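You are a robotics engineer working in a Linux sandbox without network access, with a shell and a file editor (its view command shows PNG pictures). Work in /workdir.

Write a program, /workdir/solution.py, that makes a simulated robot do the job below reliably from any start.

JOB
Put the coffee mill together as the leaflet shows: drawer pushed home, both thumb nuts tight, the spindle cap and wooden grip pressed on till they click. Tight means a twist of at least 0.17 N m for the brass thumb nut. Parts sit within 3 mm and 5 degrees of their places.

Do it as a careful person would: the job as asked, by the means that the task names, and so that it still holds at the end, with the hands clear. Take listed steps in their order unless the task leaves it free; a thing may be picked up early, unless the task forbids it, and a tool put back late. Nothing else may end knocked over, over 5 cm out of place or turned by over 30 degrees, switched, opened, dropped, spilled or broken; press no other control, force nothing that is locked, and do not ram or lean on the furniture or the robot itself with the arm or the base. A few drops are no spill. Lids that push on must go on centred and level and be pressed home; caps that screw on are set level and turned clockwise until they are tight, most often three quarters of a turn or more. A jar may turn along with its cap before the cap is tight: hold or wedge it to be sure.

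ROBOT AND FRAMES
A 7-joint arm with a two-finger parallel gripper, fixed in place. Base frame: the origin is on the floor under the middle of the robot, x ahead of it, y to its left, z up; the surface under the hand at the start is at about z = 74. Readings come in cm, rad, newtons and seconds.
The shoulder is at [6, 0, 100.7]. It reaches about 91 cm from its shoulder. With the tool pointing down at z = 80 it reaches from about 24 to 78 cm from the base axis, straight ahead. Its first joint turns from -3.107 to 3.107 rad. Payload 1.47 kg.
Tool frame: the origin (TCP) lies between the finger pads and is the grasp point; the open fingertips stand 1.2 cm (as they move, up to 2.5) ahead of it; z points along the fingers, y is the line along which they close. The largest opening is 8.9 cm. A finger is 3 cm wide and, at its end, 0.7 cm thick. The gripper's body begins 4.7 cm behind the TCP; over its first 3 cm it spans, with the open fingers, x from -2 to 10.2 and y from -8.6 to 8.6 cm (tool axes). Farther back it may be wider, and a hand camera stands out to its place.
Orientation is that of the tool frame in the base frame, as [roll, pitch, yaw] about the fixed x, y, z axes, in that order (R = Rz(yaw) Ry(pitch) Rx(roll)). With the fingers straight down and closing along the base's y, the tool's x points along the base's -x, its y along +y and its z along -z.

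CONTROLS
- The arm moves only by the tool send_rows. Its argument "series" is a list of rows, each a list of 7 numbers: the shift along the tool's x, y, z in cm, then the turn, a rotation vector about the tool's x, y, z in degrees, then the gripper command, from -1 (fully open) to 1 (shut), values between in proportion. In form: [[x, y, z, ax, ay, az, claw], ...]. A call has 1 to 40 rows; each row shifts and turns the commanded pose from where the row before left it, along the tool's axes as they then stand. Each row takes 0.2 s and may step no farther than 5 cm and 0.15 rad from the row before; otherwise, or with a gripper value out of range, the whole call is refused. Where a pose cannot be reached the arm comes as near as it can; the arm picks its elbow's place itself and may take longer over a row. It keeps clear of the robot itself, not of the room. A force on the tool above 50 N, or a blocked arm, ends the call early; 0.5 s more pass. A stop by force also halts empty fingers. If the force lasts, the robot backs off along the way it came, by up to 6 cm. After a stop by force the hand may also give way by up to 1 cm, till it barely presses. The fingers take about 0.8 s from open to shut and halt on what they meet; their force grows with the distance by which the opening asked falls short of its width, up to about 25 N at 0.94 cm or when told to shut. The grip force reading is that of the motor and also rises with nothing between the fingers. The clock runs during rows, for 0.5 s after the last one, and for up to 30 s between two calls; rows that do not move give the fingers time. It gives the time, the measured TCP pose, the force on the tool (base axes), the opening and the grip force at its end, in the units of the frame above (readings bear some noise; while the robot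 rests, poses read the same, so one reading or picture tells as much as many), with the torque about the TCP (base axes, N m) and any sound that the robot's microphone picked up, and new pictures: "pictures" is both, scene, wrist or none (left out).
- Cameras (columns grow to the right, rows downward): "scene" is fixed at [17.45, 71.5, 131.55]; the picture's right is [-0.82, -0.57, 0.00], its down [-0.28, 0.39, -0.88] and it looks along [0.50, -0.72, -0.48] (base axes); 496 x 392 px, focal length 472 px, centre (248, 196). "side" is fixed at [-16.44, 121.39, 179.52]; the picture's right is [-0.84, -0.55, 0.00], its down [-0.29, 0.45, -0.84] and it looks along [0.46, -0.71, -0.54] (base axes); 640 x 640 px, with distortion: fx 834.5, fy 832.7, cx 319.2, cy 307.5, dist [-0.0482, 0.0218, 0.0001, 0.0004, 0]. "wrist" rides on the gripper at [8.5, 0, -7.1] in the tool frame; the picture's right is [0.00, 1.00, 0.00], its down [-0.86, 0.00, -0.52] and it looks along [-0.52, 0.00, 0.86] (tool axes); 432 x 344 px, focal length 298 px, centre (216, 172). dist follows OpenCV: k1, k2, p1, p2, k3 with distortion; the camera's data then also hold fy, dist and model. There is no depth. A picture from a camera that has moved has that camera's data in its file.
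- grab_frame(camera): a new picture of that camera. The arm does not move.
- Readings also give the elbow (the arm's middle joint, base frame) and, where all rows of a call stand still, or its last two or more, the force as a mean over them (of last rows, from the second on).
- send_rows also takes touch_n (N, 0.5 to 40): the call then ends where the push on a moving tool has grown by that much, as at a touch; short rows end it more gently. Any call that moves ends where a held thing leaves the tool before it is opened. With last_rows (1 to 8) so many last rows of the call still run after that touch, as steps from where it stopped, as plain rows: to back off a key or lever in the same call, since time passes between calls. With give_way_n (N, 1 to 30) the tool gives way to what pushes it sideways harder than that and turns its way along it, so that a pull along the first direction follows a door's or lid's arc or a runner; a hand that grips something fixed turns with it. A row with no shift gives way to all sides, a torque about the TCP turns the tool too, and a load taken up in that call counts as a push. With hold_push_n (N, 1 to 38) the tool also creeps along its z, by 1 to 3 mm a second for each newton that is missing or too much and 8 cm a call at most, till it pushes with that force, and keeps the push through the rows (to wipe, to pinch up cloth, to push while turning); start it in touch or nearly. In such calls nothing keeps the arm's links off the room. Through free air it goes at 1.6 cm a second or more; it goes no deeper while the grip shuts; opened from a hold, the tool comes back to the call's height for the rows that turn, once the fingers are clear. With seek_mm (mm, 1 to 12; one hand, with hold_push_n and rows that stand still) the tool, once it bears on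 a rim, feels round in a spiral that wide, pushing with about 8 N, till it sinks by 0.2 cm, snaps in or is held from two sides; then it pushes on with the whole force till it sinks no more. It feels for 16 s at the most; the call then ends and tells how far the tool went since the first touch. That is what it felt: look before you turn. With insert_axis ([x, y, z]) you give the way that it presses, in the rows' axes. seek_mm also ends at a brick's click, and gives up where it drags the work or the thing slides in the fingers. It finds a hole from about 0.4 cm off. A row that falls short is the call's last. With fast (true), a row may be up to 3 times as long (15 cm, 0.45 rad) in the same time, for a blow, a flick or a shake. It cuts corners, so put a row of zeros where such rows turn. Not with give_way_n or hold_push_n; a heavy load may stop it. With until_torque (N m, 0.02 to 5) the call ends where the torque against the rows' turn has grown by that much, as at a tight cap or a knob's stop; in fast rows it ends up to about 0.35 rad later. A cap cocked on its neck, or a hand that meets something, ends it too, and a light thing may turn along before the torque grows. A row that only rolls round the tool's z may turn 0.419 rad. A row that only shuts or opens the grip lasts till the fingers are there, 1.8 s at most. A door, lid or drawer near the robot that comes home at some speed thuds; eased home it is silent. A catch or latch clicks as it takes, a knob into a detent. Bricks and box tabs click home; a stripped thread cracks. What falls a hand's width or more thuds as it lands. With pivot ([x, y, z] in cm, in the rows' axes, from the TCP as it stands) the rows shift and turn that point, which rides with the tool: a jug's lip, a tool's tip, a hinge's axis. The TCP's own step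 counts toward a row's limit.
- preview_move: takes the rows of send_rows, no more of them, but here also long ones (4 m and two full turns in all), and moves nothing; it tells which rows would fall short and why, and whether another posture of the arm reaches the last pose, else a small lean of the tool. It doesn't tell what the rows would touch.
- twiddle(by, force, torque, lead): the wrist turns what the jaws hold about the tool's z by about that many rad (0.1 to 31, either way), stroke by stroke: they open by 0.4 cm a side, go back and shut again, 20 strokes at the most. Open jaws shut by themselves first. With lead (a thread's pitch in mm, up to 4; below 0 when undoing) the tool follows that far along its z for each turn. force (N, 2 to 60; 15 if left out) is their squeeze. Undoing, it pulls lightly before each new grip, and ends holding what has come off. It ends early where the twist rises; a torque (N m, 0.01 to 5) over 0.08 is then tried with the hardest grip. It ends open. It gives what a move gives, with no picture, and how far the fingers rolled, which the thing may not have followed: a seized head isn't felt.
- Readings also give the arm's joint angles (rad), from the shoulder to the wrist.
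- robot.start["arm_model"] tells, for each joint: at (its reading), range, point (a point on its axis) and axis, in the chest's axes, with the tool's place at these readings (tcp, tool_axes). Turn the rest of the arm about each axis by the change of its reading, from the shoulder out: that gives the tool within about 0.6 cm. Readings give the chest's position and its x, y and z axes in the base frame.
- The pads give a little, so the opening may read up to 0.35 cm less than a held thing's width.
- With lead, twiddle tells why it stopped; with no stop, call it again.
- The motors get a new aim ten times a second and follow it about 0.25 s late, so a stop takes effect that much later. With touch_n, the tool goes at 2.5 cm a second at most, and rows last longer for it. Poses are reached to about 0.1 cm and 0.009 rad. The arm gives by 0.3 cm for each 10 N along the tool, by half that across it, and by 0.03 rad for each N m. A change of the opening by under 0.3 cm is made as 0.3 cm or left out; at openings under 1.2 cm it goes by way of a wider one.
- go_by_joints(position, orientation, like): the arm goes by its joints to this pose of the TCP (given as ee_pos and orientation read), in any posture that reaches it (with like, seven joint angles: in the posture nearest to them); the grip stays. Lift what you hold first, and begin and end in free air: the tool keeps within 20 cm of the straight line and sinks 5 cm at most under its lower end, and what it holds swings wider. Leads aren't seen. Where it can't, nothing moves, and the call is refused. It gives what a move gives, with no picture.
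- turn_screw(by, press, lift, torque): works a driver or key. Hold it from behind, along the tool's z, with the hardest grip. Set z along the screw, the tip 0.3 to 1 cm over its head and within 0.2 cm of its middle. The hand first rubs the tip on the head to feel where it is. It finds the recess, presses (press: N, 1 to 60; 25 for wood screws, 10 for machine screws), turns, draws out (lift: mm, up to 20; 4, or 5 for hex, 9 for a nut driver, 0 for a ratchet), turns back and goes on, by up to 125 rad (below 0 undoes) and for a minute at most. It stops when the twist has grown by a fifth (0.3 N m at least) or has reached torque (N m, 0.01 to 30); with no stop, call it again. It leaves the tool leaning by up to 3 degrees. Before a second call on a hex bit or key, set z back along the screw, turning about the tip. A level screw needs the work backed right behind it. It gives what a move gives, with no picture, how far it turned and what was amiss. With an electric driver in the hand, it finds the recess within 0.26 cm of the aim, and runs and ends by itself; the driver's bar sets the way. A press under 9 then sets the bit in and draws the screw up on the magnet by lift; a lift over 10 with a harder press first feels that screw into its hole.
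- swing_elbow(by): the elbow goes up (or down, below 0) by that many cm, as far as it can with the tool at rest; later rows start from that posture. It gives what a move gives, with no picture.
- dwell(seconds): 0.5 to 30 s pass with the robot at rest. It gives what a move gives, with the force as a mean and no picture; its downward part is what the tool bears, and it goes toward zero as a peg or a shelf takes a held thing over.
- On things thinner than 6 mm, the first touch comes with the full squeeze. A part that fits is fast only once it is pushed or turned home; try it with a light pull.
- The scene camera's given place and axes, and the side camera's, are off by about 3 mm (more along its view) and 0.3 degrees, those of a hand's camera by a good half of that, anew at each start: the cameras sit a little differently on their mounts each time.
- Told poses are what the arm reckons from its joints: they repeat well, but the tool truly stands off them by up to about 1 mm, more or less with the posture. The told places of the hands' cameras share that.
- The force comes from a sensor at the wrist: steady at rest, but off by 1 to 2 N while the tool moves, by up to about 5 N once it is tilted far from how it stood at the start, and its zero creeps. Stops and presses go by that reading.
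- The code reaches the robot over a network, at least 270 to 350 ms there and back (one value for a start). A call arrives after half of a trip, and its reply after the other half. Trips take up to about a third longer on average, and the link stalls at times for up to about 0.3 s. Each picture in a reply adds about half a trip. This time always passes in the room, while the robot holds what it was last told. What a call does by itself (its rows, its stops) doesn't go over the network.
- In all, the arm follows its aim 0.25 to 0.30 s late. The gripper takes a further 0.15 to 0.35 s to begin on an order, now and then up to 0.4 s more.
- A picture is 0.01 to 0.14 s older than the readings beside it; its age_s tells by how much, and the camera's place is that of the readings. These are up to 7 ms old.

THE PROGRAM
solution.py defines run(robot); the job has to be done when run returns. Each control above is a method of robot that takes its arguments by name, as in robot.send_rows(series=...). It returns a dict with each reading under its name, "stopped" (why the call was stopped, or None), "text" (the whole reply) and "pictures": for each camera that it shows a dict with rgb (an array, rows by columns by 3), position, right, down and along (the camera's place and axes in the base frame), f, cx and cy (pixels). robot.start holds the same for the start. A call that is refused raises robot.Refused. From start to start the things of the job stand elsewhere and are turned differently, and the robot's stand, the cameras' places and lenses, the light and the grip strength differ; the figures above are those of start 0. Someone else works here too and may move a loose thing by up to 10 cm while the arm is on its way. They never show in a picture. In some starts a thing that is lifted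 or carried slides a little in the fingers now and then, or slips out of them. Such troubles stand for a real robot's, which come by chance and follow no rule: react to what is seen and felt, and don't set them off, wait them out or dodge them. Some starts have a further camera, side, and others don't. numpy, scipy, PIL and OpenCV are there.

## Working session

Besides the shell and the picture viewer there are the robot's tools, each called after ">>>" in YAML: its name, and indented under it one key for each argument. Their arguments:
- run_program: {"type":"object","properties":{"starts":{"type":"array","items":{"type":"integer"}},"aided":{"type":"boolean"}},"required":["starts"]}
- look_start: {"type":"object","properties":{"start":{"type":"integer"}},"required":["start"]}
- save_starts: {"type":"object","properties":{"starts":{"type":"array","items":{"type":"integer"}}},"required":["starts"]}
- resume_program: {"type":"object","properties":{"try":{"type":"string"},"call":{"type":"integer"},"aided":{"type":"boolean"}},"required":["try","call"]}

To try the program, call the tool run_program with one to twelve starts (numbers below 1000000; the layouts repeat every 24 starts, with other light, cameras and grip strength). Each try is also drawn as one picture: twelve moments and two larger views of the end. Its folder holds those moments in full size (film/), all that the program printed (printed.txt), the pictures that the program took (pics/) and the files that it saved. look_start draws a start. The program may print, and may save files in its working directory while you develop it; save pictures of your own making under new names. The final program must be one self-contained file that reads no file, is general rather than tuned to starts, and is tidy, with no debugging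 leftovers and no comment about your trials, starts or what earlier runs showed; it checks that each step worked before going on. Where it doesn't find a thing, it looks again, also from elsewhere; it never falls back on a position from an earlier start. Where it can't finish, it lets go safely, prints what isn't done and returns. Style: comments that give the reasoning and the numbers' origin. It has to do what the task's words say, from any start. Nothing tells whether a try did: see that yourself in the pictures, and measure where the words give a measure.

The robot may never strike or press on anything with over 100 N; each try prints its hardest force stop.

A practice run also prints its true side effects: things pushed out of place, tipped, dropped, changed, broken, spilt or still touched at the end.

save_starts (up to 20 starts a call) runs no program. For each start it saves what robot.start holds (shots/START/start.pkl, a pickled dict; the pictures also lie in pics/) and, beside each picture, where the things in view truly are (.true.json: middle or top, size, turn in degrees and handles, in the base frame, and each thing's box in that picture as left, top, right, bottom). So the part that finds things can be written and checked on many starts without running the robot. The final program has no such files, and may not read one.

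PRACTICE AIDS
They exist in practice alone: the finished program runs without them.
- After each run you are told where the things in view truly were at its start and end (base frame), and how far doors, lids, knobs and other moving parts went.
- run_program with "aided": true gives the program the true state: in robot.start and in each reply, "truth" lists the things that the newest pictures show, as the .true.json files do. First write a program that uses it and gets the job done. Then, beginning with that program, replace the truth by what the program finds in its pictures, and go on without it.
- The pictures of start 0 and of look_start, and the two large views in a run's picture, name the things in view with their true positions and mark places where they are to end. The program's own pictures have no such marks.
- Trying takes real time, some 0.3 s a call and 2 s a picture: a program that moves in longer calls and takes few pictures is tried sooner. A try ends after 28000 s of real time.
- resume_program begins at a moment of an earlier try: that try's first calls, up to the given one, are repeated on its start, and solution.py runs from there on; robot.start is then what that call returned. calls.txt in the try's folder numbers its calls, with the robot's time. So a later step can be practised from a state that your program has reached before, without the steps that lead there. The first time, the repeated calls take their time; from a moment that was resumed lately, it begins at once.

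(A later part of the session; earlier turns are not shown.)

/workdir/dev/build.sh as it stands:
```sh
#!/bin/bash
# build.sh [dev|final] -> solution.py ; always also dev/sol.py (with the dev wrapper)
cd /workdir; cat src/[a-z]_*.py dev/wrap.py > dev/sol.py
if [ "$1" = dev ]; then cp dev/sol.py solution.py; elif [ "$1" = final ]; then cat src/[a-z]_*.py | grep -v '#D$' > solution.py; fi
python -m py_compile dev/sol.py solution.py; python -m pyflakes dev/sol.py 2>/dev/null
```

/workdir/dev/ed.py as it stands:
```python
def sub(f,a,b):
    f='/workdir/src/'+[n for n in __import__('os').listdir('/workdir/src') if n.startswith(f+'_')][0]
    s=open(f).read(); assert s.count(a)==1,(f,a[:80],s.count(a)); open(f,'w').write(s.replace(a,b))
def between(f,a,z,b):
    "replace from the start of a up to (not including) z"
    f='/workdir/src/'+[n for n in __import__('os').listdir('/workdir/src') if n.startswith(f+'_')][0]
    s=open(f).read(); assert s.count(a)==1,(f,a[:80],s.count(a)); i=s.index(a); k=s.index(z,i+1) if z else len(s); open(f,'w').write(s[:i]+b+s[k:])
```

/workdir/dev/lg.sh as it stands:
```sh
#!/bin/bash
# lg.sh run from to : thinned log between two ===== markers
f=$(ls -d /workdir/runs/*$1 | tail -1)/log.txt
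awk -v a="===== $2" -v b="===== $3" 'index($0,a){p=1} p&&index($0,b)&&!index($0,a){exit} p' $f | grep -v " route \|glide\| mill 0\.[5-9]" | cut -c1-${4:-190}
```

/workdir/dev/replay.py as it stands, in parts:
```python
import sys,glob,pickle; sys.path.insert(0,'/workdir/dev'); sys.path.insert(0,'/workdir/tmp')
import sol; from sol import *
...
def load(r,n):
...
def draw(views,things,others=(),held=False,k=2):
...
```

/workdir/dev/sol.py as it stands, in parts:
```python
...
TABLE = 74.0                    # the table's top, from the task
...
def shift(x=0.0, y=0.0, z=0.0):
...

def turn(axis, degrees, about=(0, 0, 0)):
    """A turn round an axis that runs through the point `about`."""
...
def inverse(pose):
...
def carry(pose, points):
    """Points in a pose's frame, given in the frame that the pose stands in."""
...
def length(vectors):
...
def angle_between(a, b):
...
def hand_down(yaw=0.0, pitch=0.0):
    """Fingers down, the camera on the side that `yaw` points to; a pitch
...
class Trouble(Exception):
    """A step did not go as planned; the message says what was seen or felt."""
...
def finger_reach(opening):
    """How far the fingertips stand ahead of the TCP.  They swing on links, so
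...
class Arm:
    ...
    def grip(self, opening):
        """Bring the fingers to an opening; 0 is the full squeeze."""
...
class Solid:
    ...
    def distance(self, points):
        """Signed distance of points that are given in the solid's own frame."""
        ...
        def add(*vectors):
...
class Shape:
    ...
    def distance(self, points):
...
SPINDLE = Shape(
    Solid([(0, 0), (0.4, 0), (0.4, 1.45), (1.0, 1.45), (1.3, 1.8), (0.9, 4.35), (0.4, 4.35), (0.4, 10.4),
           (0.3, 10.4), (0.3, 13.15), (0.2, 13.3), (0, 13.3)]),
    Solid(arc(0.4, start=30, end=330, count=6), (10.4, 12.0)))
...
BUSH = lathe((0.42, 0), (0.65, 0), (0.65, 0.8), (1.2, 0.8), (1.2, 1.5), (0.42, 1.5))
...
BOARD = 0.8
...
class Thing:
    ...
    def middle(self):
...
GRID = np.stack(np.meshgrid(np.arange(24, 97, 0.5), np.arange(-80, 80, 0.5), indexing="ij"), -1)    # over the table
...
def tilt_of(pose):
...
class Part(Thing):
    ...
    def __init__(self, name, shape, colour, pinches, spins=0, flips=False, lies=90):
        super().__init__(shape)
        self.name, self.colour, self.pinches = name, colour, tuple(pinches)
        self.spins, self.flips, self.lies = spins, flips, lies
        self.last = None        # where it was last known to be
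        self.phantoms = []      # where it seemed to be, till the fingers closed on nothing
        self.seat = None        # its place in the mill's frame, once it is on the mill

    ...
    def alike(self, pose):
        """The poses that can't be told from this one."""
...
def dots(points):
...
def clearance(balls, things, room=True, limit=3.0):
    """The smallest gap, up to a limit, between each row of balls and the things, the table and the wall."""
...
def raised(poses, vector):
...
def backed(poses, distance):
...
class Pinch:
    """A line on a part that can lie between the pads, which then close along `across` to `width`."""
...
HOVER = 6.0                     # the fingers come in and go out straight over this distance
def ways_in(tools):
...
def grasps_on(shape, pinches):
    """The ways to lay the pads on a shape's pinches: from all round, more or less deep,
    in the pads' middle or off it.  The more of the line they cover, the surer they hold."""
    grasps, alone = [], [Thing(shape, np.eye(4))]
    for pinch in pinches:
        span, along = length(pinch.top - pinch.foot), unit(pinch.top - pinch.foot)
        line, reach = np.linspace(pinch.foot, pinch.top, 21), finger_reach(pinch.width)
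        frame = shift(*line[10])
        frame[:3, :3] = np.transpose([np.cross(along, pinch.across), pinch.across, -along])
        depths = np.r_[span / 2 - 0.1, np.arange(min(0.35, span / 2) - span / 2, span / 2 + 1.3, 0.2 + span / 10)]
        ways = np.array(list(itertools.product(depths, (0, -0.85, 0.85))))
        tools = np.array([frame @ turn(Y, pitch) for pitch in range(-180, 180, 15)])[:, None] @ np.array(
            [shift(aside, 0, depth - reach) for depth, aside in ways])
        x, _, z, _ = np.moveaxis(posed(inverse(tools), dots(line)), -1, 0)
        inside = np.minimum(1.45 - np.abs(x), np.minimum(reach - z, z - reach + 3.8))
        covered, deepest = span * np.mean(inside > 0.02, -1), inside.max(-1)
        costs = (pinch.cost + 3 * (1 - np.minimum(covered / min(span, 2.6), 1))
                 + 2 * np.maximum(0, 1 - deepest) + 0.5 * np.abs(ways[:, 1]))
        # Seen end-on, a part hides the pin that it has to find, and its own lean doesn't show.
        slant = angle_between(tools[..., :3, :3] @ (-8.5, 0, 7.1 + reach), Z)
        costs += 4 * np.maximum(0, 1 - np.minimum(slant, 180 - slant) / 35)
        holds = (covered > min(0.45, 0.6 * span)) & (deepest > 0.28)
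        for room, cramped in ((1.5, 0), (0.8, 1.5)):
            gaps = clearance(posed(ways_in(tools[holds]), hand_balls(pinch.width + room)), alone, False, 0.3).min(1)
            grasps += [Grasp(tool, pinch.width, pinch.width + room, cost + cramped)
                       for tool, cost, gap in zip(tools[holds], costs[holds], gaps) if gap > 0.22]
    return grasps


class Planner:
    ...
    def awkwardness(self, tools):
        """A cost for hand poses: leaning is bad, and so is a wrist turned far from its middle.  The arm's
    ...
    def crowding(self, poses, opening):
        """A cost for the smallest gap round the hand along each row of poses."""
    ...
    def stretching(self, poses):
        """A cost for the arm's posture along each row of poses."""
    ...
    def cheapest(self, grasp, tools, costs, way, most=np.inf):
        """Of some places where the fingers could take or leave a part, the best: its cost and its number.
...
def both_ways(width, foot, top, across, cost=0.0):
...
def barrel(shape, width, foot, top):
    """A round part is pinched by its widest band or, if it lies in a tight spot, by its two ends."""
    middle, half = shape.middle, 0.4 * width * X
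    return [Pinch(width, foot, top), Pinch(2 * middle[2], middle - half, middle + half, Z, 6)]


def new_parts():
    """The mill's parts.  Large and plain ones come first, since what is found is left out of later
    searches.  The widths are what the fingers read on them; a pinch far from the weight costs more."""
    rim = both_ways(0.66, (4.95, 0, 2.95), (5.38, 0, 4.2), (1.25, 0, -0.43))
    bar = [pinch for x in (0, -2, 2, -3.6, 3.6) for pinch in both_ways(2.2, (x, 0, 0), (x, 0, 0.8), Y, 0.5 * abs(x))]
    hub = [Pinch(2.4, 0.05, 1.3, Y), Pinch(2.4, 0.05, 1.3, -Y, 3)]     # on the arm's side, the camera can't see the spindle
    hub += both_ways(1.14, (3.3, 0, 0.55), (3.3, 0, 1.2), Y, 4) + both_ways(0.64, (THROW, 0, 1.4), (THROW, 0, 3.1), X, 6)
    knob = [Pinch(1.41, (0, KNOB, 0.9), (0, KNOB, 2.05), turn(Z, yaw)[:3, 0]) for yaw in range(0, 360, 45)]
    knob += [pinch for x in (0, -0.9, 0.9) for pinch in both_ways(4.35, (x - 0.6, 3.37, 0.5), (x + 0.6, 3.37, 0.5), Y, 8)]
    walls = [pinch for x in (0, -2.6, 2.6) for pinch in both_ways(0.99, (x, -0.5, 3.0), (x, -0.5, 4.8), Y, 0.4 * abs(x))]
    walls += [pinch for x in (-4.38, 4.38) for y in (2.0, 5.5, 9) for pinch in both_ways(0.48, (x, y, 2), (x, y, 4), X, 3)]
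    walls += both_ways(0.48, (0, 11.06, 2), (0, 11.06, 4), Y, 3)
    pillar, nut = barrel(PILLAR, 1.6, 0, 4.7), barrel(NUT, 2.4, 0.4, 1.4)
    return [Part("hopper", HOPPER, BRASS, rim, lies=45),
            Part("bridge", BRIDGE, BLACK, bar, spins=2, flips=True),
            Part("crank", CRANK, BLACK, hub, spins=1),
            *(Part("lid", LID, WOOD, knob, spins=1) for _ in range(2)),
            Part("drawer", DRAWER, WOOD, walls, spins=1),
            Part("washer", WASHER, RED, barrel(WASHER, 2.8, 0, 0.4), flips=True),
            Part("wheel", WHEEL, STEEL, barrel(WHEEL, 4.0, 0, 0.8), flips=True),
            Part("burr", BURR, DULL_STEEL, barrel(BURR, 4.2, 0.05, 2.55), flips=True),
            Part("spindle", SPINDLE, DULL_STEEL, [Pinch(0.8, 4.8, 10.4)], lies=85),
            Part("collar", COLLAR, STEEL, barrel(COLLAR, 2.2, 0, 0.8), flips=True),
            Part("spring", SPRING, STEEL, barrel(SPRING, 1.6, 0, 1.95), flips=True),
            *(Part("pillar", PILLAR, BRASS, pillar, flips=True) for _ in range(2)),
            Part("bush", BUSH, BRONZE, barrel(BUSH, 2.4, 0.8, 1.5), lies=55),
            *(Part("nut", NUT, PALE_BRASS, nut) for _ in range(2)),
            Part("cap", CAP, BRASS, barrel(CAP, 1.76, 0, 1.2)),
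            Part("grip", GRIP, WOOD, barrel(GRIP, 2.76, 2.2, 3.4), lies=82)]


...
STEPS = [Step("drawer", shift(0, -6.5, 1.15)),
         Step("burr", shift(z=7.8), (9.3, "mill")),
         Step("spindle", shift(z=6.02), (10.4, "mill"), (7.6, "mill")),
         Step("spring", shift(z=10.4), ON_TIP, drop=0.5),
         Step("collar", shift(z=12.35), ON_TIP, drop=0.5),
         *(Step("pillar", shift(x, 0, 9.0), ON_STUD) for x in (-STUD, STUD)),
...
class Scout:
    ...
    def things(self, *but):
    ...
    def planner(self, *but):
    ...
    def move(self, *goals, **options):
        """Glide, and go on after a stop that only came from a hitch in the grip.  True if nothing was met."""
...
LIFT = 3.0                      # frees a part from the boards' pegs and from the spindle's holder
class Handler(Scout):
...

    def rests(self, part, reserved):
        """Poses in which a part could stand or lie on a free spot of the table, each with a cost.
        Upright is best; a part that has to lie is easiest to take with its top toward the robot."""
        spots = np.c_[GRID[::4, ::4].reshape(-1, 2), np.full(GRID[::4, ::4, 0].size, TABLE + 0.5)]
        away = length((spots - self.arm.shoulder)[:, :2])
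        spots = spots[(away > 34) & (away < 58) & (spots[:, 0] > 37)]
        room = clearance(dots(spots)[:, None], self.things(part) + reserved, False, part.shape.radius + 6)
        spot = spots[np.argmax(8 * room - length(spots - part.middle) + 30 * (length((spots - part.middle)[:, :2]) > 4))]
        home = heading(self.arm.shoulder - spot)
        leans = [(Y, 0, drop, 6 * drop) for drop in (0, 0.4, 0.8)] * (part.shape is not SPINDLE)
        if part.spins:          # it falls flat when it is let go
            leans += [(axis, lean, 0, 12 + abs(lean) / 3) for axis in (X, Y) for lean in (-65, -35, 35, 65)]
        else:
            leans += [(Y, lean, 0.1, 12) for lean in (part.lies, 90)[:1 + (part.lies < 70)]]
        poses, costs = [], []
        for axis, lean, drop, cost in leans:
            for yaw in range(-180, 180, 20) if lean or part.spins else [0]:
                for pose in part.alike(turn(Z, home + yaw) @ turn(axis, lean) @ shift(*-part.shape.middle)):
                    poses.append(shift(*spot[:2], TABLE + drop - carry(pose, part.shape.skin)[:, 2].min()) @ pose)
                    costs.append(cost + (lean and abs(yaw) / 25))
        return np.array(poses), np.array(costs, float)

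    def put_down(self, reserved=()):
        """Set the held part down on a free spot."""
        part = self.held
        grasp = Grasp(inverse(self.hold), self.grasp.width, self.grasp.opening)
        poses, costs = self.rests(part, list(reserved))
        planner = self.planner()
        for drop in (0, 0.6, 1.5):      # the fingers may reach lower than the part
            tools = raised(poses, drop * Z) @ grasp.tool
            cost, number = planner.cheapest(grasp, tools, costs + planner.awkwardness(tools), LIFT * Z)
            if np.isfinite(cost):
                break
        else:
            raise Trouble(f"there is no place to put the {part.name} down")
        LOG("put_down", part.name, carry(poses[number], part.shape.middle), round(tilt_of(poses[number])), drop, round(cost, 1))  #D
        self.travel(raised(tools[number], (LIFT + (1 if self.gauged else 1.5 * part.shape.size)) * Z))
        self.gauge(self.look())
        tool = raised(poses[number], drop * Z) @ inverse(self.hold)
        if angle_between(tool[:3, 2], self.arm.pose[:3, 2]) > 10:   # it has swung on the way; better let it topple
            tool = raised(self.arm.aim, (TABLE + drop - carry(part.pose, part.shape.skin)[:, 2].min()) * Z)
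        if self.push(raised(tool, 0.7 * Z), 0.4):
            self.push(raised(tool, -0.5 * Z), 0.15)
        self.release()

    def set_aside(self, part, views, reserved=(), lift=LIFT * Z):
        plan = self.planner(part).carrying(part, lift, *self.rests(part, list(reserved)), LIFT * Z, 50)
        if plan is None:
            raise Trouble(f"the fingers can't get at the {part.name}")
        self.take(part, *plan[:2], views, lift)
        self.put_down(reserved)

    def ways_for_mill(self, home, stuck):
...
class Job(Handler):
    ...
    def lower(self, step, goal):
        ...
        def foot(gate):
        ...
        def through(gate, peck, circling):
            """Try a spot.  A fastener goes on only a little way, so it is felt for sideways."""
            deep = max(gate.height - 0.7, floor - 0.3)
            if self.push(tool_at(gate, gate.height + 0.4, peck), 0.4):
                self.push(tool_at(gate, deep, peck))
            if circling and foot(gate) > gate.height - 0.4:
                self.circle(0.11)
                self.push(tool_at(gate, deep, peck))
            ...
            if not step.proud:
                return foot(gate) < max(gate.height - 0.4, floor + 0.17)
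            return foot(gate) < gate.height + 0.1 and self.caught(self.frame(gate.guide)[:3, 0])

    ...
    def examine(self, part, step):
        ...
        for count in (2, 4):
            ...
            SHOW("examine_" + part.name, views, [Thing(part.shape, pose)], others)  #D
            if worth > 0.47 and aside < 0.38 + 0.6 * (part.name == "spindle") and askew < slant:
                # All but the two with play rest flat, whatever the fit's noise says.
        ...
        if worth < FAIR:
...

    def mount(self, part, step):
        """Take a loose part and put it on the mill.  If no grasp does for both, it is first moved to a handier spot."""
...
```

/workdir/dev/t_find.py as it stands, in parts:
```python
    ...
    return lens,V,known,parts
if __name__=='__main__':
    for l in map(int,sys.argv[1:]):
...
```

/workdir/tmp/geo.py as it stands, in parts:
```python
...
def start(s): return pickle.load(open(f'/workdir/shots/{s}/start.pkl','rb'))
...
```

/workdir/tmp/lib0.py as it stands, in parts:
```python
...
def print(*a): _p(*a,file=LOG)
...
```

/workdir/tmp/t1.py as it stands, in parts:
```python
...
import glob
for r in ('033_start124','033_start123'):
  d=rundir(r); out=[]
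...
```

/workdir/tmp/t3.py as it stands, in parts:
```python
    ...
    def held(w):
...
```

```bash
cd /workdir; cat > tmp/ed3.py <<'EOF'
import sys; sys.path.insert(0,'/workdir/dev')
from ed import *
sub('j','''            deep = max(gate.height - 0.7, floor - 0.3)
''','''            inside, deep = max(gate.height - 0.4, floor + 0.17), max(gate.height - 0.7, floor - 0.3)
''')
sub('j','if circling and foot(gate) > gate.height - 0.4:','if circling and foot(gate) > inside:')
sub('j','''                return foot(gate) < max(gate.height - 0.4, floor + 0.17)
''','''                return foot(gate) < inside
''')
sub('j','aside < 0.38 + 0.6 * (part.name == "spindle")','aside < (1 if part.name in ("spindle", "drawer") else 0.38)')
EOF
python tmp/ed3.py; bash dev/build.sh; dev/lg.sh 033_start125 pillar zzz 150 | head -8; cat > dev/t_regrasp.py <<'EOF'
import sys,time; sys.path.insert(0,'/workdir/dev')
from replay import *
sol._log=None
class Done(Exception): pass
def chain(j,part,step,verbose=False):
    "simulate mount's planning; returns list of strings"
    out=[]
    j.find=lambda p:[]; j.sight_crank=lambda:0
    def take(p,grasp,start,views,lift):
        p.pose=start; j.held,j.grasp,j.hold=p,grasp,inverse(grasp.tool); j.lean=angle_between((start@grasp.tool)[:3,2],-Z)
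    j.take=take
    def lower(*a): out.append('MOUNT(%d)'%j.lean); raise Done
    j.lower=j.slide_in=lower
    j.travel=lambda g:None; j.look=lambda:None; j.gauge=lambda *a,**k:None
    def push(goal,*a): j.arm.pose=j.arm.aim=goal; j.held.pose=goal@j.hold; return True
    j.push=push
    def travel(g): j.arm.pose=j.arm.aim=g; j.held.pose=g@j.hold
    j.travel=travel
    def release():
        p=j.held; j.held=None; t=tilt_of(p.pose); low=carry(p.pose,p.shape.skin)[:,2].min()-TABLE+.5
        out.append('%d>t%d(l%d d%.1f)'%(j.lean,t,angle_between(j.arm.pose[:3,2],-Z),low))
        if p.spins and t>5: p.pose=turn(np.cross(p.pose[:3,2],Z),t,p.middle)@p.pose
        p.pose=raised(p.pose,(TABLE-carry(p.pose,p.shape.skin)[:,2].min())*Z)
    j.release=release
    for k in range(5):
        try: j.mount(part,step)
        except Done: break
        except Trouble as t: out.append('FAIL '+str(t)[:24]); break
    j.held=None
    return out
if __name__=='__main__':
  rng=np.random.default_rng(int(sys.argv[1]))
  for name in sys.argv[2:]:
    k=[s.name for s in STEPS].index(name)
    j,_,_=load('033_start124','step%02d'%k); part=[p for p in j.part(name) if p.seat is None][0]
    atts={'lie':turn(Y,part.lies),'over':turn(Y,180)} if not part.spins else {'X90':turn(X,90),'X-90':turn(X,-90),'over':turn(X,180)}
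    if part.flips: atts.pop('over')
    for an,a in atts.items():
      for rep in range(2):
        for _ in range(200):
            pose=shift(rng.uniform(38,72),rng.uniform(-45,45),0)@turn(Z,rng.uniform(0,360))@a@shift(*-part.shape.middle)
            pose=raised(pose,(TABLE-carry(pose,part.shape.skin)[:,2].min())*Z)
            if min(b.distance(carry(pose,part.shape.skin)).min() for b in j.boards)<0: pose=raised(pose,BOARD*Z)
            if clearance(dots(carry(pose,part.shape.skin))[None],j.things(part),False)[0]>-.03 and length((pose[:3,3]-j.arm.shoulder)[:2])<68: break
        part.pose,part.seat=pose,None; t=time.time(); m=part.middle.round()
        print(name,an,m[:2],*chain(j,part,STEPS[k]),'%.0fs'%(time.time()-t),flush=True)
EOF
export OMP_NUM_THREADS=1 OPENBLAS_NUM_THREADS=1; (timeout 500 python dev/t_regrasp.py 1 bush nut cap grip washer collar spring pillar > tmp/o1.txt 2>&1 & timeout 500 python dev/t_regrasp.py 2 lid crank hopper bridge drawer wheel burr spindle > tmp/o2.txt 2>&1; wait); cat tmp/o1.txt tmp/o2.txt
```

```text
 614.2 #309 ===== pillar cpu 68
 624.2 #315 confirm pillar [0.69, 0.0, 0.7] (array([62.51, 11.35, 74.73]), 90)
 624.2 #315       true brass pillar [62.5, 11.4, 74.8] tilt 90 yaw -84.0 mine-true [ 0.01 -0.05 -0.07] tilt 89.8
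 624.2 #315 plan pillar 24.0 None
 624.2 #315 TROUBLE the fingers can't get at the pillar
 666.1 #326 confirm pillar [0.68, 0.13, 0.68] (array([62.5 , 11.35, 74.71]), 90)
 666.1 #326       true brass pillar [62.5, 11.4, 74.8] tilt 90 yaw -84.0 mine-true [ 0.   -0.05 -0.09] tilt 89.6
 666.1 #326 plan pillar 24.0 None
bush lie [55. 41.] 9>t0(l45 d0.0) MOUNT(0) 4s
bush lie [ 70. -17.] 15>t0(l45 d0.4) MOUNT(0) 9s
bush over [66. -8.] FAIL the fingers can't get at 19s
bush over [39. 23.] FAIL the fingers can't get at 11s
nut lie [49. 26.] MOUNT(59) 0s
nut lie [ 45. -21.] MOUNT(46) 3s
nut over [48. -1.] FAIL the fingers can't get at 21s
nut over [71. 20.] FAIL the fingers can't get at 9s
cap lie [ 47. -31.] 0>t90(l0 d0.1) MOUNT(45) 7s
cap lie [ 56. -35.] MOUNT(59) 1s
cap over [64. 10.] FAIL the fingers can't get at 14s
cap over [39.  3.] FAIL the fingers can't get at 14s
grip lie [40. 13.] MOUNT(52) 0s
grip lie [43. 29.] MOUNT(37) 1s
grip over [ 65. -28.] FAIL the fingers can't get at 18s
grip over [ 45. -38.] FAIL the fingers can't get at 14s
washer lie [62. 30.] 0>t90(l0 d0.1) 0>t90(l0 d0.1) 0>t90(l0 d0.1) 0>t90(l0 d0.1) 0>t90(l0 d0.1) 48s
washer lie [45. 13.] 0>t90(l0 d0.1) 0>t90(l0 d0.1) 0>t90(l0 d0.1) 0>t90(l0 d0.1) 0>t90(l0 d0.1) 48s
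collar lie [68. -7.] MOUNT(14) 10s
collar lie [39. 16.] MOUNT(59) 1s
spring lie [46. 24.] 0>t90(l0 d0.1) 0>t90(l0 d0.1) 0>t90(l0 d0.1) 0>t90(l0 d0.1) 0>t90(l0 d0.1) 42s
spring lie [ 44. -11.] MOUNT(59) 3s
pillar lie [ 62. -29.] 14>t90(l0 d0.1) MOUNT(30) 21s
pillar lie [ 38. -21.] MOUNT(30) 5s
lid X90 [41.  9.] FAIL the fingers can't get at 13s
lid X90 [ 44. -40.] FAIL the fingers can't get at 4s
lid X-90 [60.  6.] MOUNT(59) 0s
lid X-90 [53. 15.] FAIL the fingers can't get at 10s
lid over [55. 35.] FAIL the fingers can't get at 1s
lid over [49. 38.] FAIL the fingers can't get at 1s
crank X90 [ 62. -35.] 0>t35(l55 d0.0) MOUNT(0) 1s
crank X90 [45. 35.] 59>t0(l29 d0.0) MOUNT(0) 1s
crank X-90 [56.  8.] 30>t0(l59 d0.0) MOUNT(0) 1s
crank X-90 [53. 35.] MOUNT(60) 0s
crank over [66. -0.] FAIL the fingers can't get at 0s
crank over [50.  2.] FAIL the fingers can't get at 0s
hopper lie [ 41. -42.] MOUNT(26) 0s
hopper lie [54. 36.] MOUNT(26) 0s
hopper over [51. 43.] FAIL the fingers can't get at 0s
hopper over [ 44. -29.] FAIL the fingers can't get at 0s
bridge X90 [ 42. -43.] FAIL the fingers can't get at 96s
bridge X90 [41. -4.] FAIL the fingers can't get at 122s
bridge X-90 [59.  0.] FAIL the fingers can't get at 90s
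bridge X-90 [55. 42.] FAIL the fingers can't get at 74s
drawer X90 [48. 38.] 45>t0(l45 d-0.0) MOUNT(0) 6s
drawer X90 [ 38. -18.] 59>t0(l29 d-0.0) MOUNT(0) 2s
drawer X-90 [ 40. -10.] MOUNT(90) 0s
drawer X-90 [45. -5.] MOUNT(90) 0s
drawer over [ 41. -22.] FAIL the fingers can't get at 0s
drawer over [52. 43.] FAIL the fingers can't get at 0s
wheel lie [57. 19.] MOUNT(59) 1s
wheel lie [38. 37.] MOUNT(61) 4s
burr lie [ 45. -22.] 14>t90(l0 d0.1) 0>t90(l0 d0.1) 0>t90(l0 d0.1) 0>t90(l0 d0.1) 0>t90(l0 d0.1) 24s
burr lie [62. 35.] 0>t90(l0 d0.1) 0>t90(l0 d0.1) 0>t90(l0 d0.1) 0>t90(l0 d0.1) 0>t90(l0 d0.1) 23s
spindle lie [63. 34.] 15>t85(l4 d0.1) MOUNT(37) 4s
spindle lie [ 45. -39.] MOUNT(25) 0s
spindle over [63. 37.] 74>t85(l19 d0.1) MOUNT(55) 0s
spindle over [48. -1.] 60>t85(l34 d0.1) MOUNT(37) 3s
```

```bash
cd /workdir; cat > tmp/t2.py <<'EOF'
import sys,time; sys.path.insert(0,'/workdir/dev')
from replay import *
j,_,_=load('033_start124','step10'); part=j.part('nut')[0]
part.pose=shift(45,0,TABLE+1.4)@turn(Y,180)
P=j.planner(part); goals,extra=j.rests(part,[]); print(len(goals),goals[0][:3,3])
starts,grasps=part.alike(part.pose),grasps_on(part.shape,part.pinches)
tools=np.array([g.tool for g in grasps])[:,None]
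tips=np.array([[[x,0,finger_reach(g.width),1] for x in (-1.5,1.5)] for g in grasps])
takes,puts=(np.where(np.einsum("pk,gkj,gtj->gpt",poses[:,2],tools[:,0],tips).min(2)>TABLE+.05,w*P.awkwardness(poses@tools)+m,np.inf) for poses,w,m in ((starts,1,0),(goals,1.5,extra)))
b=[g.cost for g in grasps]+takes.min(1)+puts.min(1)
for n in np.argsort(b)[:6]:
    g=grasps[n]; print(round(b[n],1),g.width,round(g.cost,1),takes[n].min().round(1),puts[n].min().round(1),angle_between(g.tool[:3,2],Z).round(),P.cheapest(g,starts@g.tool,takes[n],LIFT*Z),P.cheapest(g,goals@g.tool,puts[n],LIFT*Z))
print(sorted({(round(float(angle_between(g.tool[:3,2],Z))),bool(np.isfinite(takes[n].min())),bool(np.isfinite(puts[n].min()))) for n,g in enumerate(grasps) if g.width>2}))
EOF
export OMP_NUM_THREADS=1 OPENBLAS_NUM_THREADS=1; python tmp/t2.py
```

```text
504 [40.    0.   73.98]
35.5 1.4 6.0 16.7 12.7 90.0 (inf, None) (13.465012864870275, 309)
35.5 1.4 6.0 16.7 12.7 90.0 (inf, None) (13.577885500526774, 289)
35.5 1.4 6.0 16.7 12.7 90.0 (inf, None) (13.522842566612095, 295)
35.5 1.4 6.0 16.7 12.7 90.0 (inf, None) (13.465012864870275, 291)
35.5 1.4 6.0 16.7 12.7 90.0 (inf, None) (13.465012864870275, 311)
35.5 1.4 6.0 16.7 12.7 90.0 (inf, None) (13.452452406638582, 296)
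[(0, False, True), (0, True, True), (15, False, True), (15, True, True), (30, False, True), (45, False, True), (60, False, True), (75, False, True), (90, False, True), (105, False, True), (120, False, True), (135, False, True), (150, False, True), (165, False, True), (180, False, True)]
```

```bash
cd /workdir; cat > tmp/ed4.py <<'EOF'
import sys; sys.path.insert(0,'/workdir/dev')
from ed import *
sub('f','''        ways = np.array(list(itertools.product(depths, (0, -0.85, 0.85))))
''','''        ways = np.array(list(itertools.product(depths, (0, -0.85, 0.85))) + [(0.3, -1.18), (0.3, 1.18)])
''')
sub('g','Pinch(2 * middle[2], middle - half, middle + half, Z, 6)]','Pinch(2 * middle[2], middle - half, middle + half, Z, 30)]')
sub('g','''    rim = both_ways(0.66, (4.95, 0, 2.95), (5.38, 0, 4.2), (1.25, 0, -0.43))
''','''    rim = both_ways(0.66, (4.95, 0, 2.95), (5.38, 0, 4.2), (1.25, 0, -0.43)) + [Pinch(5.3, 0, 1.1, Y, 20)]
''')
sub('g','''    hub = [Pinch(2.4''','''    bar += [pinch for x in (-2.6, 2.6) for pinch in both_ways(0.8, (x, -1.1, 0.4), (x, 1.1, 0.4), Z, 15)]
    hub = [Pinch(2.4''')
sub('g','''    walls = [pinch for x in (0, -2.6, 2.6)''','''    knob += [pinch for x in (-3, 3) for pinch in both_ways(0.72, (x, 1.4, 0.36), (x, 4, 0.36), Z, 15)]
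    walls = [pinch for x in (0, -2.6, 2.6)''')
sub('i','''            leans += [(Y, lean, 0.1, 12) for lean in (part.lies, 90)[:1 + (part.lies < 70)]]
''','''            leans += [(Y, lean, 0.1, 12 + 15 * part.moves) for lean in (part.lies, 90)[:1 + (part.lies < 70)]]
''')
sub('i','''LIFT * Z, 50)
        if plan is None:
            raise Trouble(f"the fingers can't get at the {part.name}")
        self.take(part, *plan[:2], views, lift)
        self.put_down(reserved)
''','''LIFT * Z, 90)
        if plan is None:
            return self.rake(part)
        self.take(part, *plan[:2], views, lift)
        self.put_down(reserved)
        part.moves += 1

    def rake(self, part):
        """The fingers can't get round a part: set their shut tips on it, and draw it to where there is more room."""
        skin, planner = carry(part.pose, part.shape.skin), self.planner(part)
        top = skin[skin[:, 2] > skin[:, 2].max() - 0.15].mean(0)
        ways = np.array([3.5 * turn(Z, angle)[:3, 0] for angle in range(0, 360, 15)])
        tools = np.array([shift(*top) @ hand_down(yaw) @ shift(x, 0, -finger_reach(0))
                          for yaw in range(0, 360, 15) for x in (0, -1, 1)])
        paths = np.array([[[backed(tool, 3), tool, raised(tool, way / 2), raised(tool, way)] for tool in tools] for way in ways])
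        costs = planner.awkwardness(tools) + planner.crowding(paths.reshape(-1, 4, 4, 4), 0).reshape(len(ways), -1)
        for share in (0.15, 0.4, 0.7, 1):   # the part had better not run into anything, nor into the mill
            costs -= 3 * clearance(dots((skin + share * ways[:, None] + 0.2 * Z).reshape(-1, 3)).reshape(len(ways), -1, 4),
                                   [thing for thing in planner.things if thing not in self.boards], False)[:, None]
        costs += np.random.default_rng(part.moves).random(costs.shape)      # a second try goes another way
        above, tool, _, end = paths.reshape(-1, 4, 4, 4)[costs.argmin()]
        if np.isinf(costs.min()) or np.isinf(planner.stretching(np.array([[above, tool, end]]))[0]):
            raise Trouble(f"the fingers can't get at the {part.name}")
        part.moves += 1
        self.arm.grip(0)
        self.travel(above)
        if not self.push(backed(tool, -0.5), 0.2):
            self.move(raised(self.arm.aim, end[:3, 3] - tool[:3, 3]), step=0.2, hold_push_n=4)
        self.move(backed(self.arm.aim, HOVER))
        part.pose = raised(part.pose, (end[:3, 3] - tool[:3, 3]) / 2)
''')
sub('e','''        self.phantoms = []''','''        self.moves = 0          # how often it was moved to get a better grasp
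        self.phantoms = []''')
EOF
python tmp/ed4.py; bash dev/build.sh; sed -i 's/    j.release=release/    j.release=release\n    def rake(p): out.append("RAKE"); raise Done\n    j.rake=rake; part.moves=0/' dev/t_regrasp.py
export OMP_NUM_THREADS=1 OPENBLAS_NUM_THREADS=1; (timeout 560 python dev/t_regrasp.py 1 bush nut cap grip washer spring > tmp/o1.txt 2>&1 & timeout 560 python dev/t_regrasp.py 2 lid crank hopper burr bridge > tmp/o2.txt 2>&1; wait); cat tmp/o1.txt tmp/o2.txt
```

```text
bush lie [55. 41.] MOUNT(9) 1s
bush lie [ 70. -17.] MOUNT(4) 3s
bush over [66. -8.] RAKE 41s
bush over [39. 23.] RAKE 27s
nut lie [49. 26.] MOUNT(59) 0s
nut lie [ 45. -21.] MOUNT(46) 4s
nut over [48. -1.] RAKE 43s
nut over [71. 20.] RAKE 15s
cap lie [ 47. -31.] 0>t90(l0 d0.1) MOUNT(45) 8s
cap lie [ 56. -35.] MOUNT(59) 1s
cap over [64. 10.] RAKE 34s
cap over [39.  3.] RAKE 33s
grip lie [40. 13.] MOUNT(52) 0s
grip lie [43. 29.] MOUNT(37) 1s
grip over [ 65. -28.] RAKE 37s
grip over [ 45. -38.] RAKE 30s
washer lie [62. 30.] MOUNT(14) 7s
washer lie [45. 13.] MOUNT(14) 8s
spring lie [68. -7.] 0>t90(l0 d0.1) 0>t90(l0 d0.1) 0>t90(l0 d0.1) 0>t90(l0 d0.1) 0>t90(l0 d0.1) 112s
spring lie [39. 16.] MOUNT(59) 2s
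lid X90 [41.  9.] 0>t35(l54 d0.0) MOUNT(0) 15s
lid X90 [ 44. -40.] 30>t0(l59 d-0.0) MOUNT(0) 2s
lid X-90 [60.  6.] MOUNT(59) 0s
lid X-90 [53. 15.] 14>t35(l40 d0.0) MOUNT(0) 8s
lid over [55. 35.] 60>t65(l54 d0.0) MOUNT(0) 17s
lid over [49. 38.] 60>t65(l54 d0.0) MOUNT(0) 23s
crank X90 [ 62. -35.] 0>t35(l55 d0.0) MOUNT(0) 2s
crank X90 [45. 35.] 59>t0(l29 d0.0) MOUNT(0) 2s
crank X-90 [56.  8.] 30>t0(l59 d0.0) MOUNT(0) 2s
crank X-90 [53. 35.] MOUNT(60) 0s
crank over [66. -0.] 29>t65(l85 d0.0) MOUNT(0) 3s
crank over [50.  2.] 45>t65(l70 d0.0) MOUNT(0) 9s
hopper lie [ 41. -42.] MOUNT(26) 0s
hopper lie [54. 36.] MOUNT(26) 0s
hopper over [51. 43.] 60>t90(l33 d0.1) MOUNT(56) 0s
hopper over [ 44. -29.] 60>t90(l29 d0.1) MOUNT(51) 3s
burr lie [ 42. -43.] 0>t90(l0 d0.1) 59>t180(l29 d0.0) MOUNT(0) 12s
burr lie [41. -4.] 0>t90(l0 d0.1) 0>t90(l0 d0.1) 0>t90(l0 d0.1) 0>t90(l0 d0.1) 0>t90(l0 d0.1) 123s
bridge X90 [59.  0.] 0>t65(l25 d0.0) MOUNT(0) 148s
bridge X90 [55. 42.] 0>t65(l25 d0.0) MOUNT(0) 105s
```

```bash
cd /workdir; cat > tmp/ed5.py <<'EOF'
import sys; sys.path.insert(0,'/workdir/dev')
from ed import *
sub('f','''+ 0.5 * np.abs(ways[:, 1]))''','''+ np.interp(np.abs(ways[:, 1]), (0, 0.85, 1.18), (0, 0.4, 4)))''')
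between('i','    def rests(','    def put_down(','''    def rests(self, part, reserved):
        """Poses in which a part could be let go over a free spot of the table, each with a cost.  Upright is
        best.  A round part that has to lie is so turned that a hand leaning by 55 degrees gets at its top."""
        spots = np.c_[GRID[::4, ::4].reshape(-1, 2), np.full(GRID[::4, ::4, 0].size, TABLE + 0.5)]
        away = length((spots - self.arm.shoulder)[:, :2])
        spots = spots[(away > (34 if tilt_of(part.pose) < 30 else 44)) & (away < 58) & (spots[:, 0] > 37)]
        room = clearance(dots(spots)[:, None], self.things(part) + reserved, False, part.shape.radius + 6)
        spot = spots[np.argmax(8 * room - length(spots - part.middle) + 30 * (length((spots - part.middle)[:, :2]) > 4))]
        yaws, drops = np.arange(0, 360, 20), (0, 0.4, 0.9)
        ways = [(turn(Z, yaw), drop, 6 * drop) for yaw in (yaws if part.spins else [0]) for drop in drops
                if part.shape is not SPINDLE]
        if part.spins:          # it falls flat when it is let go
            ways += [(turn(Z, yaw) @ turn(axis, lean), 0, 12 + abs(lean) / 3)
                     for yaw in yaws for axis in (X, Y) for lean in (-65, -35, 35, 65)]
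        else:
            planner, hands = self.planner(part), np.array([shift(*spot + 2 * Z) @ hand_down(yaw + 180, 55) for yaw in yaws])
            retake = planner.awkwardness(hands) + planner.crowding(ways_in(hands), 4) + planner.stretching(ways_in(hands))
            ways += [(turn(Z, yaws[k]) @ turn(Y, lean), drop, min(retake[k], 30) + 6 + 6 * drop + 10 * part.moves)
                     for k in np.argsort(retake)[:6] for lean in (part.lies, 90)[:1 + (part.lies < 70)] for drop in drops]
        poses, costs = [], []
        for attitude, drop, cost in ways:
            for pose in part.alike(attitude @ shift(*-part.shape.middle)):
                poses.append(shift(*spot[:2], TABLE + drop - carry(pose, part.shape.skin)[:, 2].min()) @ pose)
                costs.append(cost)
        return np.array(poses), np.array(costs, float)

''')
EOF
python tmp/ed5.py; bash dev/build.sh
export OMP_NUM_THREADS=1 OPENBLAS_NUM_THREADS=1; (timeout 570 python dev/t_regrasp.py 1 bush nut cap grip > tmp/o1.txt 2>&1 & timeout 570 python dev/t_regrasp.py 2 spring burr pillar collar wheel spindle > tmp/o2.txt 2>&1; wait); cat tmp/o1.txt tmp/o2.txt
```

```text
bush lie [55. 41.] MOUNT(9) 1s
bush lie [ 70. -17.] MOUNT(4) 3s
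bush over [66. -8.] RAKE 17s
bush over [39. 23.] RAKE 11s
nut lie [49. 26.] MOUNT(59) 0s
nut lie [ 45. -21.] MOUNT(46) 3s
nut over [48. -1.] 60>t90(l29 d0.4) MOUNT(45) 2s
nut over [71. 20.] 60>t90(l29 d0.6) MOUNT(45) 3s
cap lie [ 47. -31.] 30>t0(l59 d0.9) MOUNT(0) 7s
cap lie [ 56. -35.] MOUNT(59) 1s
cap over [64. 10.] 60>t90(l29 d0.4) MOUNT(45) 3s
cap over [39.  3.] 60>t90(l29 d0.9) MOUNT(45) 2s
grip lie [40. 13.] MOUNT(52) 0s
grip lie [43. 29.] MOUNT(37) 1s
grip over [ 65. -28.] 60>t82(l37 d0.4) MOUNT(37) 4s
grip over [ 45. -38.] 60>t82(l37 d0.4) MOUNT(37) 3s
spring lie [41.  9.] MOUNT(59) 2s
spring lie [ 44. -40.] 0>t90(l0 d0.0) 0>t90(l0 d0.0) 0>t90(l0 d0.0) 0>t90(l0 d0.0) 0>t90(l0 d0.0) 88s
burr lie [ 51. -28.] 29>t180(l59 d0.0) MOUNT(0) 11s
burr lie [55. 35.] 59>t180(l29 d0.0) MOUNT(0) 5s
pillar lie [49. 38.] MOUNT(59) 0s
pillar lie [ 62. -35.] MOUNT(14) 10s
collar lie [45. 35.] MOUNT(29) 6s
collar lie [56.  8.] MOUNT(33) 19s
wheel lie [53. 35.] MOUNT(60) 1s
wheel lie [66. -0.] MOUNT(46) 12s
spindle lie [50.  2.] 19>t85(l19 d0.0) MOUNT(42) 8s
spindle lie [ 41. -42.] MOUNT(40) 1s
spindle over [54. 36.] 45>t85(l50 d0.0) MOUNT(54) 0s
spindle over [51. 43.] 45>t85(l50 d0.0) MOUNT(54) 1s
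```

```bash
cd /workdir; cat > tmp/t2.py <<'EOF'
import sys,time; sys.path.insert(0,'/workdir/dev')
from replay import *
def dbg(step,name,pose,n=5):
    j,_,_=load('033_start124',step); part=j.part(name)[0]; part.pose=pose
    P=j.planner(part); goals,extra=j.rests(part,[]); print(len(goals),goals[0][:3,3],sorted(set(extra.round(1)))[:12])
    starts,grasps=part.alike(part.pose),grasps_on(part.shape,part.pinches)
    tools=np.array([g.tool for g in grasps])[:,None]
    tips=np.array([[[x,0,finger_reach(g.width),1] for x in (-1.5,1.5)] for g in grasps])
    takes,puts=(np.where(np.einsum("pk,gkj,gtj->gpt",poses[:,2],tools[:,0],tips).min(2)>TABLE+.05,w*P.awkwardness(poses@tools)+m,np.inf) for poses,w,m in ((starts,1,0),(goals,1.5,extra)))
    b=[g.cost for g in grasps]+takes.min(1)+puts.min(1); seen=set()
    for k in np.argsort(b):
        g=grasps[k]; key=(g.width,angle_between(g.tool[:3,2],Z).round())
        if key in seen or not np.isfinite(b[k]): continue
        seen.add(key)
        print(round(b[k],1),key,round(g.cost,1),takes[k].min().round(1),puts[k].min().round(1),P.cheapest(g,starts@g.tool,takes[k],LIFT*Z),P.cheapest(g,goals@g.tool,puts[k],LIFT*Z))
        if len(seen)>n: break
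dbg('step09','bush',shift(45,0,TABLE+1.5)@turn(Y,180))
for yaw in (0,100): dbg('step03','spring',shift(39,-42,TABLE+.82)@turn(Z,yaw)@turn(Y,90),7)
EOF
export OMP_NUM_THREADS=1 OPENBLAS_NUM_THREADS=1; python tmp/t2.py
```

```text
936 [ 40.   -28.    73.98] [0.0, 2.4, 5.4, 36.0, 38.4, 41.4]
62.3 (2.4, 0.0) 1.2 0.0 61.1 (4.141666674031563, 12) (inf, None)
71.8 (1.5, 90.0) 30.0 16.7 25.1 (inf, None) (inf, None)
1008 [ 40.   -38.    73.98] [0.0, 2.4, 5.4, 36.0, 38.4, 41.4]
15.2 (1.6, 15.0) 2.7 11.8 0.7 (inf, None) (2.132496639392225, 33)
15.2 (1.6, 165.0) 2.7 11.8 0.7 (inf, None) (2.13249663939211, 9)
16.0 (1.6, 30.0) 1.4 11.8 2.8 (inf, None) (6.113627615006495, 32)
16.0 (1.6, 150.0) 1.4 11.8 2.8 (inf, None) (6.113627615005983, 8)
16.9 (1.6, 135.0) 3.1 7.5 6.3 (inf, None) (12.84362726759796, 101)
16.9 (1.6, 45.0) 3.1 7.5 6.3 (inf, None) (12.843627267598018, 125)
17.0 (1.6, 180.0) 0.3 16.7 0.0 (inf, None) (4.142546815411625, 9)
17.0 (1.6, 0.0) 0.3 16.7 0.0 (inf, None) (4.142546815412402, 33)
1008 [ 38.   -36.    73.98] [0.0, 2.4, 5.4, 36.0, 38.4, 41.4]
15.1 (1.6, 15.0) 2.7 11.7 0.7 (inf, None) (2.132594212461653, 33)
15.1 (1.6, 165.0) 2.7 11.7 0.7 (inf, None) (2.132594212461538, 9)
15.9 (1.6, 30.0) 1.4 11.8 2.8 (inf, None) (6.102661570238327, 33)
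15.9 (1.6, 150.0) 1.4 11.8 2.8 (inf, None) (6.102661570237817, 9)
16.8 (1.6, 135.0) 3.1 7.5 6.3 (inf, None) (12.717884996644205, 102)
16.8 (1.6, 45.0) 3.1 7.5 6.3 (inf, None) (12.717884996644264, 126)
17.1 (1.6, 0.0) 0.3 16.8 0.0 (inf, None) (4.142653131368724, 33)
17.1 (1.6, 180.0) 0.3 16.8 0.0 (inf, None) (4.142653131367947, 9)
```

```bash
cd /workdir; cat > tmp/ed6.py <<'EOF'
import sys; sys.path.insert(0,'/workdir/dev')
from ed import *
sub('i','shift(*spot + 2 * Z) @ hand_down(yaw + 180, 55)','shift(*spot + 2.7 * Z) @ hand_down(yaw + 180, 55)')
sub('g','barrel(BUSH, 2.4, 0.8, 1.5)','barrel(BUSH, 2.4, 0.8, 1.5) + [Pinch(1.3, 0, 0.8, Y, 15)]')
EOF
python tmp/ed6.py; bash dev/build.sh; cat >> dev/t_regrasp.py <<'EOF'
EOF
cat > tmp/t3.py <<'EOF'
import sys; sys.path.insert(0,'/workdir/dev')
from t_regrasp import *
j,V,T=load('033_start125',315); part=min(j.part('pillar'),key=lambda p:length(p.middle-[62.5,11.4,74.8])); print(chain(j,part,STEPS[5]))
j,V,T=load('033_start125',315); part=min(j.part('pillar'),key=lambda p:length(p.middle-[62.5,11.4,74.8]))
cv2.imwrite('/workdir/tmp/a.png',np.hstack(draw(V,[part],j.things(part),k=1.3)))
for yaw in (0,60,120):
    j,_,_=load('033_start124','step03'); part=j.part('spring')[0]; part.pose=shift(44,-40,TABLE+.82+BOARD)@turn(Z,yaw)@turn(Y,90); print(chain(j,part,STEPS[3]))
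EOF
export OMP_NUM_THREADS=1 OPENBLAS_NUM_THREADS=1; (timeout 500 python dev/t_regrasp.py 3 bush nut cap > tmp/o1.txt 2>&1 & timeout 500 python tmp/t3.py > tmp/o2.txt 2>&1; wait); cat tmp/o1.txt tmp/o2.txt
```

```text
bush lie [ 41. -24.] MOUNT(54) 2s
bush lie [ 54. -31.] MOUNT(13) 4s
bush over [ 42. -10.] 29>t90(l60 d0.4) 59>t0(l29 d0.4) MOUNT(0) 8s
bush over [ 71. -19.] 29>t90(l60 d0.4) 59>t0(l29 d0.4) MOUNT(0) 8s
nut lie [68.  8.] MOUNT(46) 3s
nut lie [ 51. -37.] MOUNT(60) 0s
nut over [48. 22.] 29>t90(l60 d0.4) MOUNT(59) 3s
nut over [45. 30.] 60>t90(l29 d0.9) MOUNT(60) 1s
cap lie [61. 29.] MOUNT(60) 1s
cap lie [64. 34.] 0>t90(l0 d0.0) MOUNT(59) 1s
cap over [ 67. -10.] 60>t90(l29 d0.9) MOUNT(59) 2s
cap over [43. 18.] 60>t90(l29 d0.9) MOUNT(59) 2s
['11>t90(l0 d0.0)', 'MOUNT(59)']
['MOUNT(59)']
['MOUNT(59)']
['MOUNT(61)']
```

```bash
cd /workdir; export OMP_NUM_THREADS=1 OPENBLAS_NUM_THREADS=1; (timeout 570 python dev/t_find.py $(seq 0 11) > tmp/o1.txt 2>&1 & timeout 570 python dev/t_find.py $(seq 12 23) > tmp/o2.txt 2>&1; wait); cat tmp/o1.txt tmp/o2.txt | cut -c1-170; bash dev/build.sh dev
```

```text
0 14s 
1 17s pillar e0.5 [70.0, 28.2, 77.5] t10
2 14s 
3 15s nut e0.0 [55.9, 35.3, 75.0] t43
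4 15s pillar e0.1 [61.9, 28.2, 74.8] t90
5 21s pillar e0.6 [65.7, 10.2, 75.0] t87 | cap e0.0 [46.9, -28.1, 74.9] t85
6 14s 
7 24s 
8 14s 
9 13s 
10 12s nut e6.6 [52.5, 33.3, 75.4] t6
11 17s bush e0.3 [47.1, 32.3, 74.7] t21 | !!grip missing
12 18s nut e0.0 [57.6, 25.4, 74.9] t40
13 16s 
14 13s 
15 15s 
16 15s cap e0.0 [47.3, -19.0, 74.9] t91
17 15s 
18 19s 
19 15s 
20 16s 
21 17s 
22 12s 
23 14s nut e0.0 [58.7, 46.0, 75.1] t89
```

```bash
cd /workdir; cat > tmp/ed7.py <<'EOF'
import sys; sys.path.insert(0,'/workdir/dev')
from ed import *
between('f','        tools = np.array([grasp.tool for grasp in grasps])[:, None]','        bounds = [grasp.cost','''
        def leaning(poses, grasp):
            tools = poses @ grasp.tool
            corner = tools[:, 2, 3] + finger_reach(grasp.width) * tools[:, 2, 2] - 1.5 * np.abs(tools[:, 2, 0])
            return np.where(corner > TABLE + 0.05, self.awkwardness(tools), np.inf)

        takes = np.array([leaning(starts, grasp) for grasp in grasps])
        grasps, takes = list(itertools.compress(grasps, able := takes.min(1) < best)), takes[able]
        puts = np.reshape([1.5 * leaning(goals, grasp) + extra for grasp in grasps], (-1, len(goals)))
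''')
EOF
python tmp/ed7.py; bash dev/build.sh dev; export OMP_NUM_THREADS=1 OPENBLAS_NUM_THREADS=1; /usr/bin/time -f "%M KB %e s" python dev/t_regrasp.py 3 nut lid 2>&1 | tail -12; free -m
```

```text
bash: line 245: /usr/bin/time: No such file or directory
               total        used        free      shared  buff/cache   available
Mem:            3984         334        3443          13         454        3650
Swap:              0           0           0
```

```bash
cd /workdir; export OMP_NUM_THREADS=1 OPENBLAS_NUM_THREADS=1; echo "import resource,atexit; atexit.register(lambda:print('peak MB',resource.getrusage(0).ru_maxrss//1024))" >> dev/replay.py; python dev/t_regrasp.py 3 nut lid 2>&1 | tail -12; python dev/t_find.py 3 | tail -2; cat > tmp/t4.py <<'EOF'
import sys; sys.path.insert(0,'/workdir/dev')
from t_regrasp import *
for k,step in enumerate(STEPS):
    j,_,_=load('033_start124','step%02d'%k); part=[p for p in j.part(step.name) if p.seat is None][0]; t=time.time()
    print(step.name,*chain(j,part,step),'%.1fs'%(time.time()-t),end=' | ')
EOF
python tmp/t4.py
```

```text
nut lie [ 41. -24.] MOUNT(60) 1s
nut lie [ 54. -31.] MOUNT(45) 1s
nut over [ 42. -10.] 60>t90(l29 d0.9) MOUNT(59) 2s
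nut over [ 71. -19.] 60>t90(l29 d0.9) MOUNT(59) 2s
lid X90 [ 71. -18.] 46>t0(l74 d0.9) MOUNT(0) 5s
lid X90 [68.  8.] 30>t0(l59 d-0.0) MOUNT(0) 3s
lid X-90 [ 70. -26.] 0>t34(l54 d0.0) MOUNT(0) 3s
lid X-90 [48. 22.] 45>t0(l45 d-0.0) MOUNT(0) 4s
lid over [45. 30.] 29>t64(l85 d0.0) MOUNT(0) 27s
lid over [61. 29.] 60>t65(l54 d0.0) MOUNT(0) 21s
peak MB 133
3 14s nut e0.0 [55.9, 35.3, 75.0] t43
drawer MOUNT(30) 4.4s | burr 15>t0(l14 d0.0) MOUNT(0) 2.6s | spindle MOUNT(0) 0.2s | spring MOUNT(14) 1.5s | collar MOUNT(2) 0.8s | pillar MOUNT(0) 0.6s | pillar MOUNT(14) 6.9s | hopper MOUNT(18) 0.4s | bridge MOUNT(4) 2.8s | bush MOUNT(4) 0.8s | nut MOUNT(4) 0.5s | nut MOUNT(4) 0.5s | lid MOUNT(1) 3.0s | lid MOUNT(16) 2.9s | wheel MOUNT(2) 0.7s | washer MOUNT(1) 0.9s | crank MOUNT(0) 1.3s | cap MOUNT(3) 0.5s | grip MOUNT(14) 0.9s | peak MB 172
```

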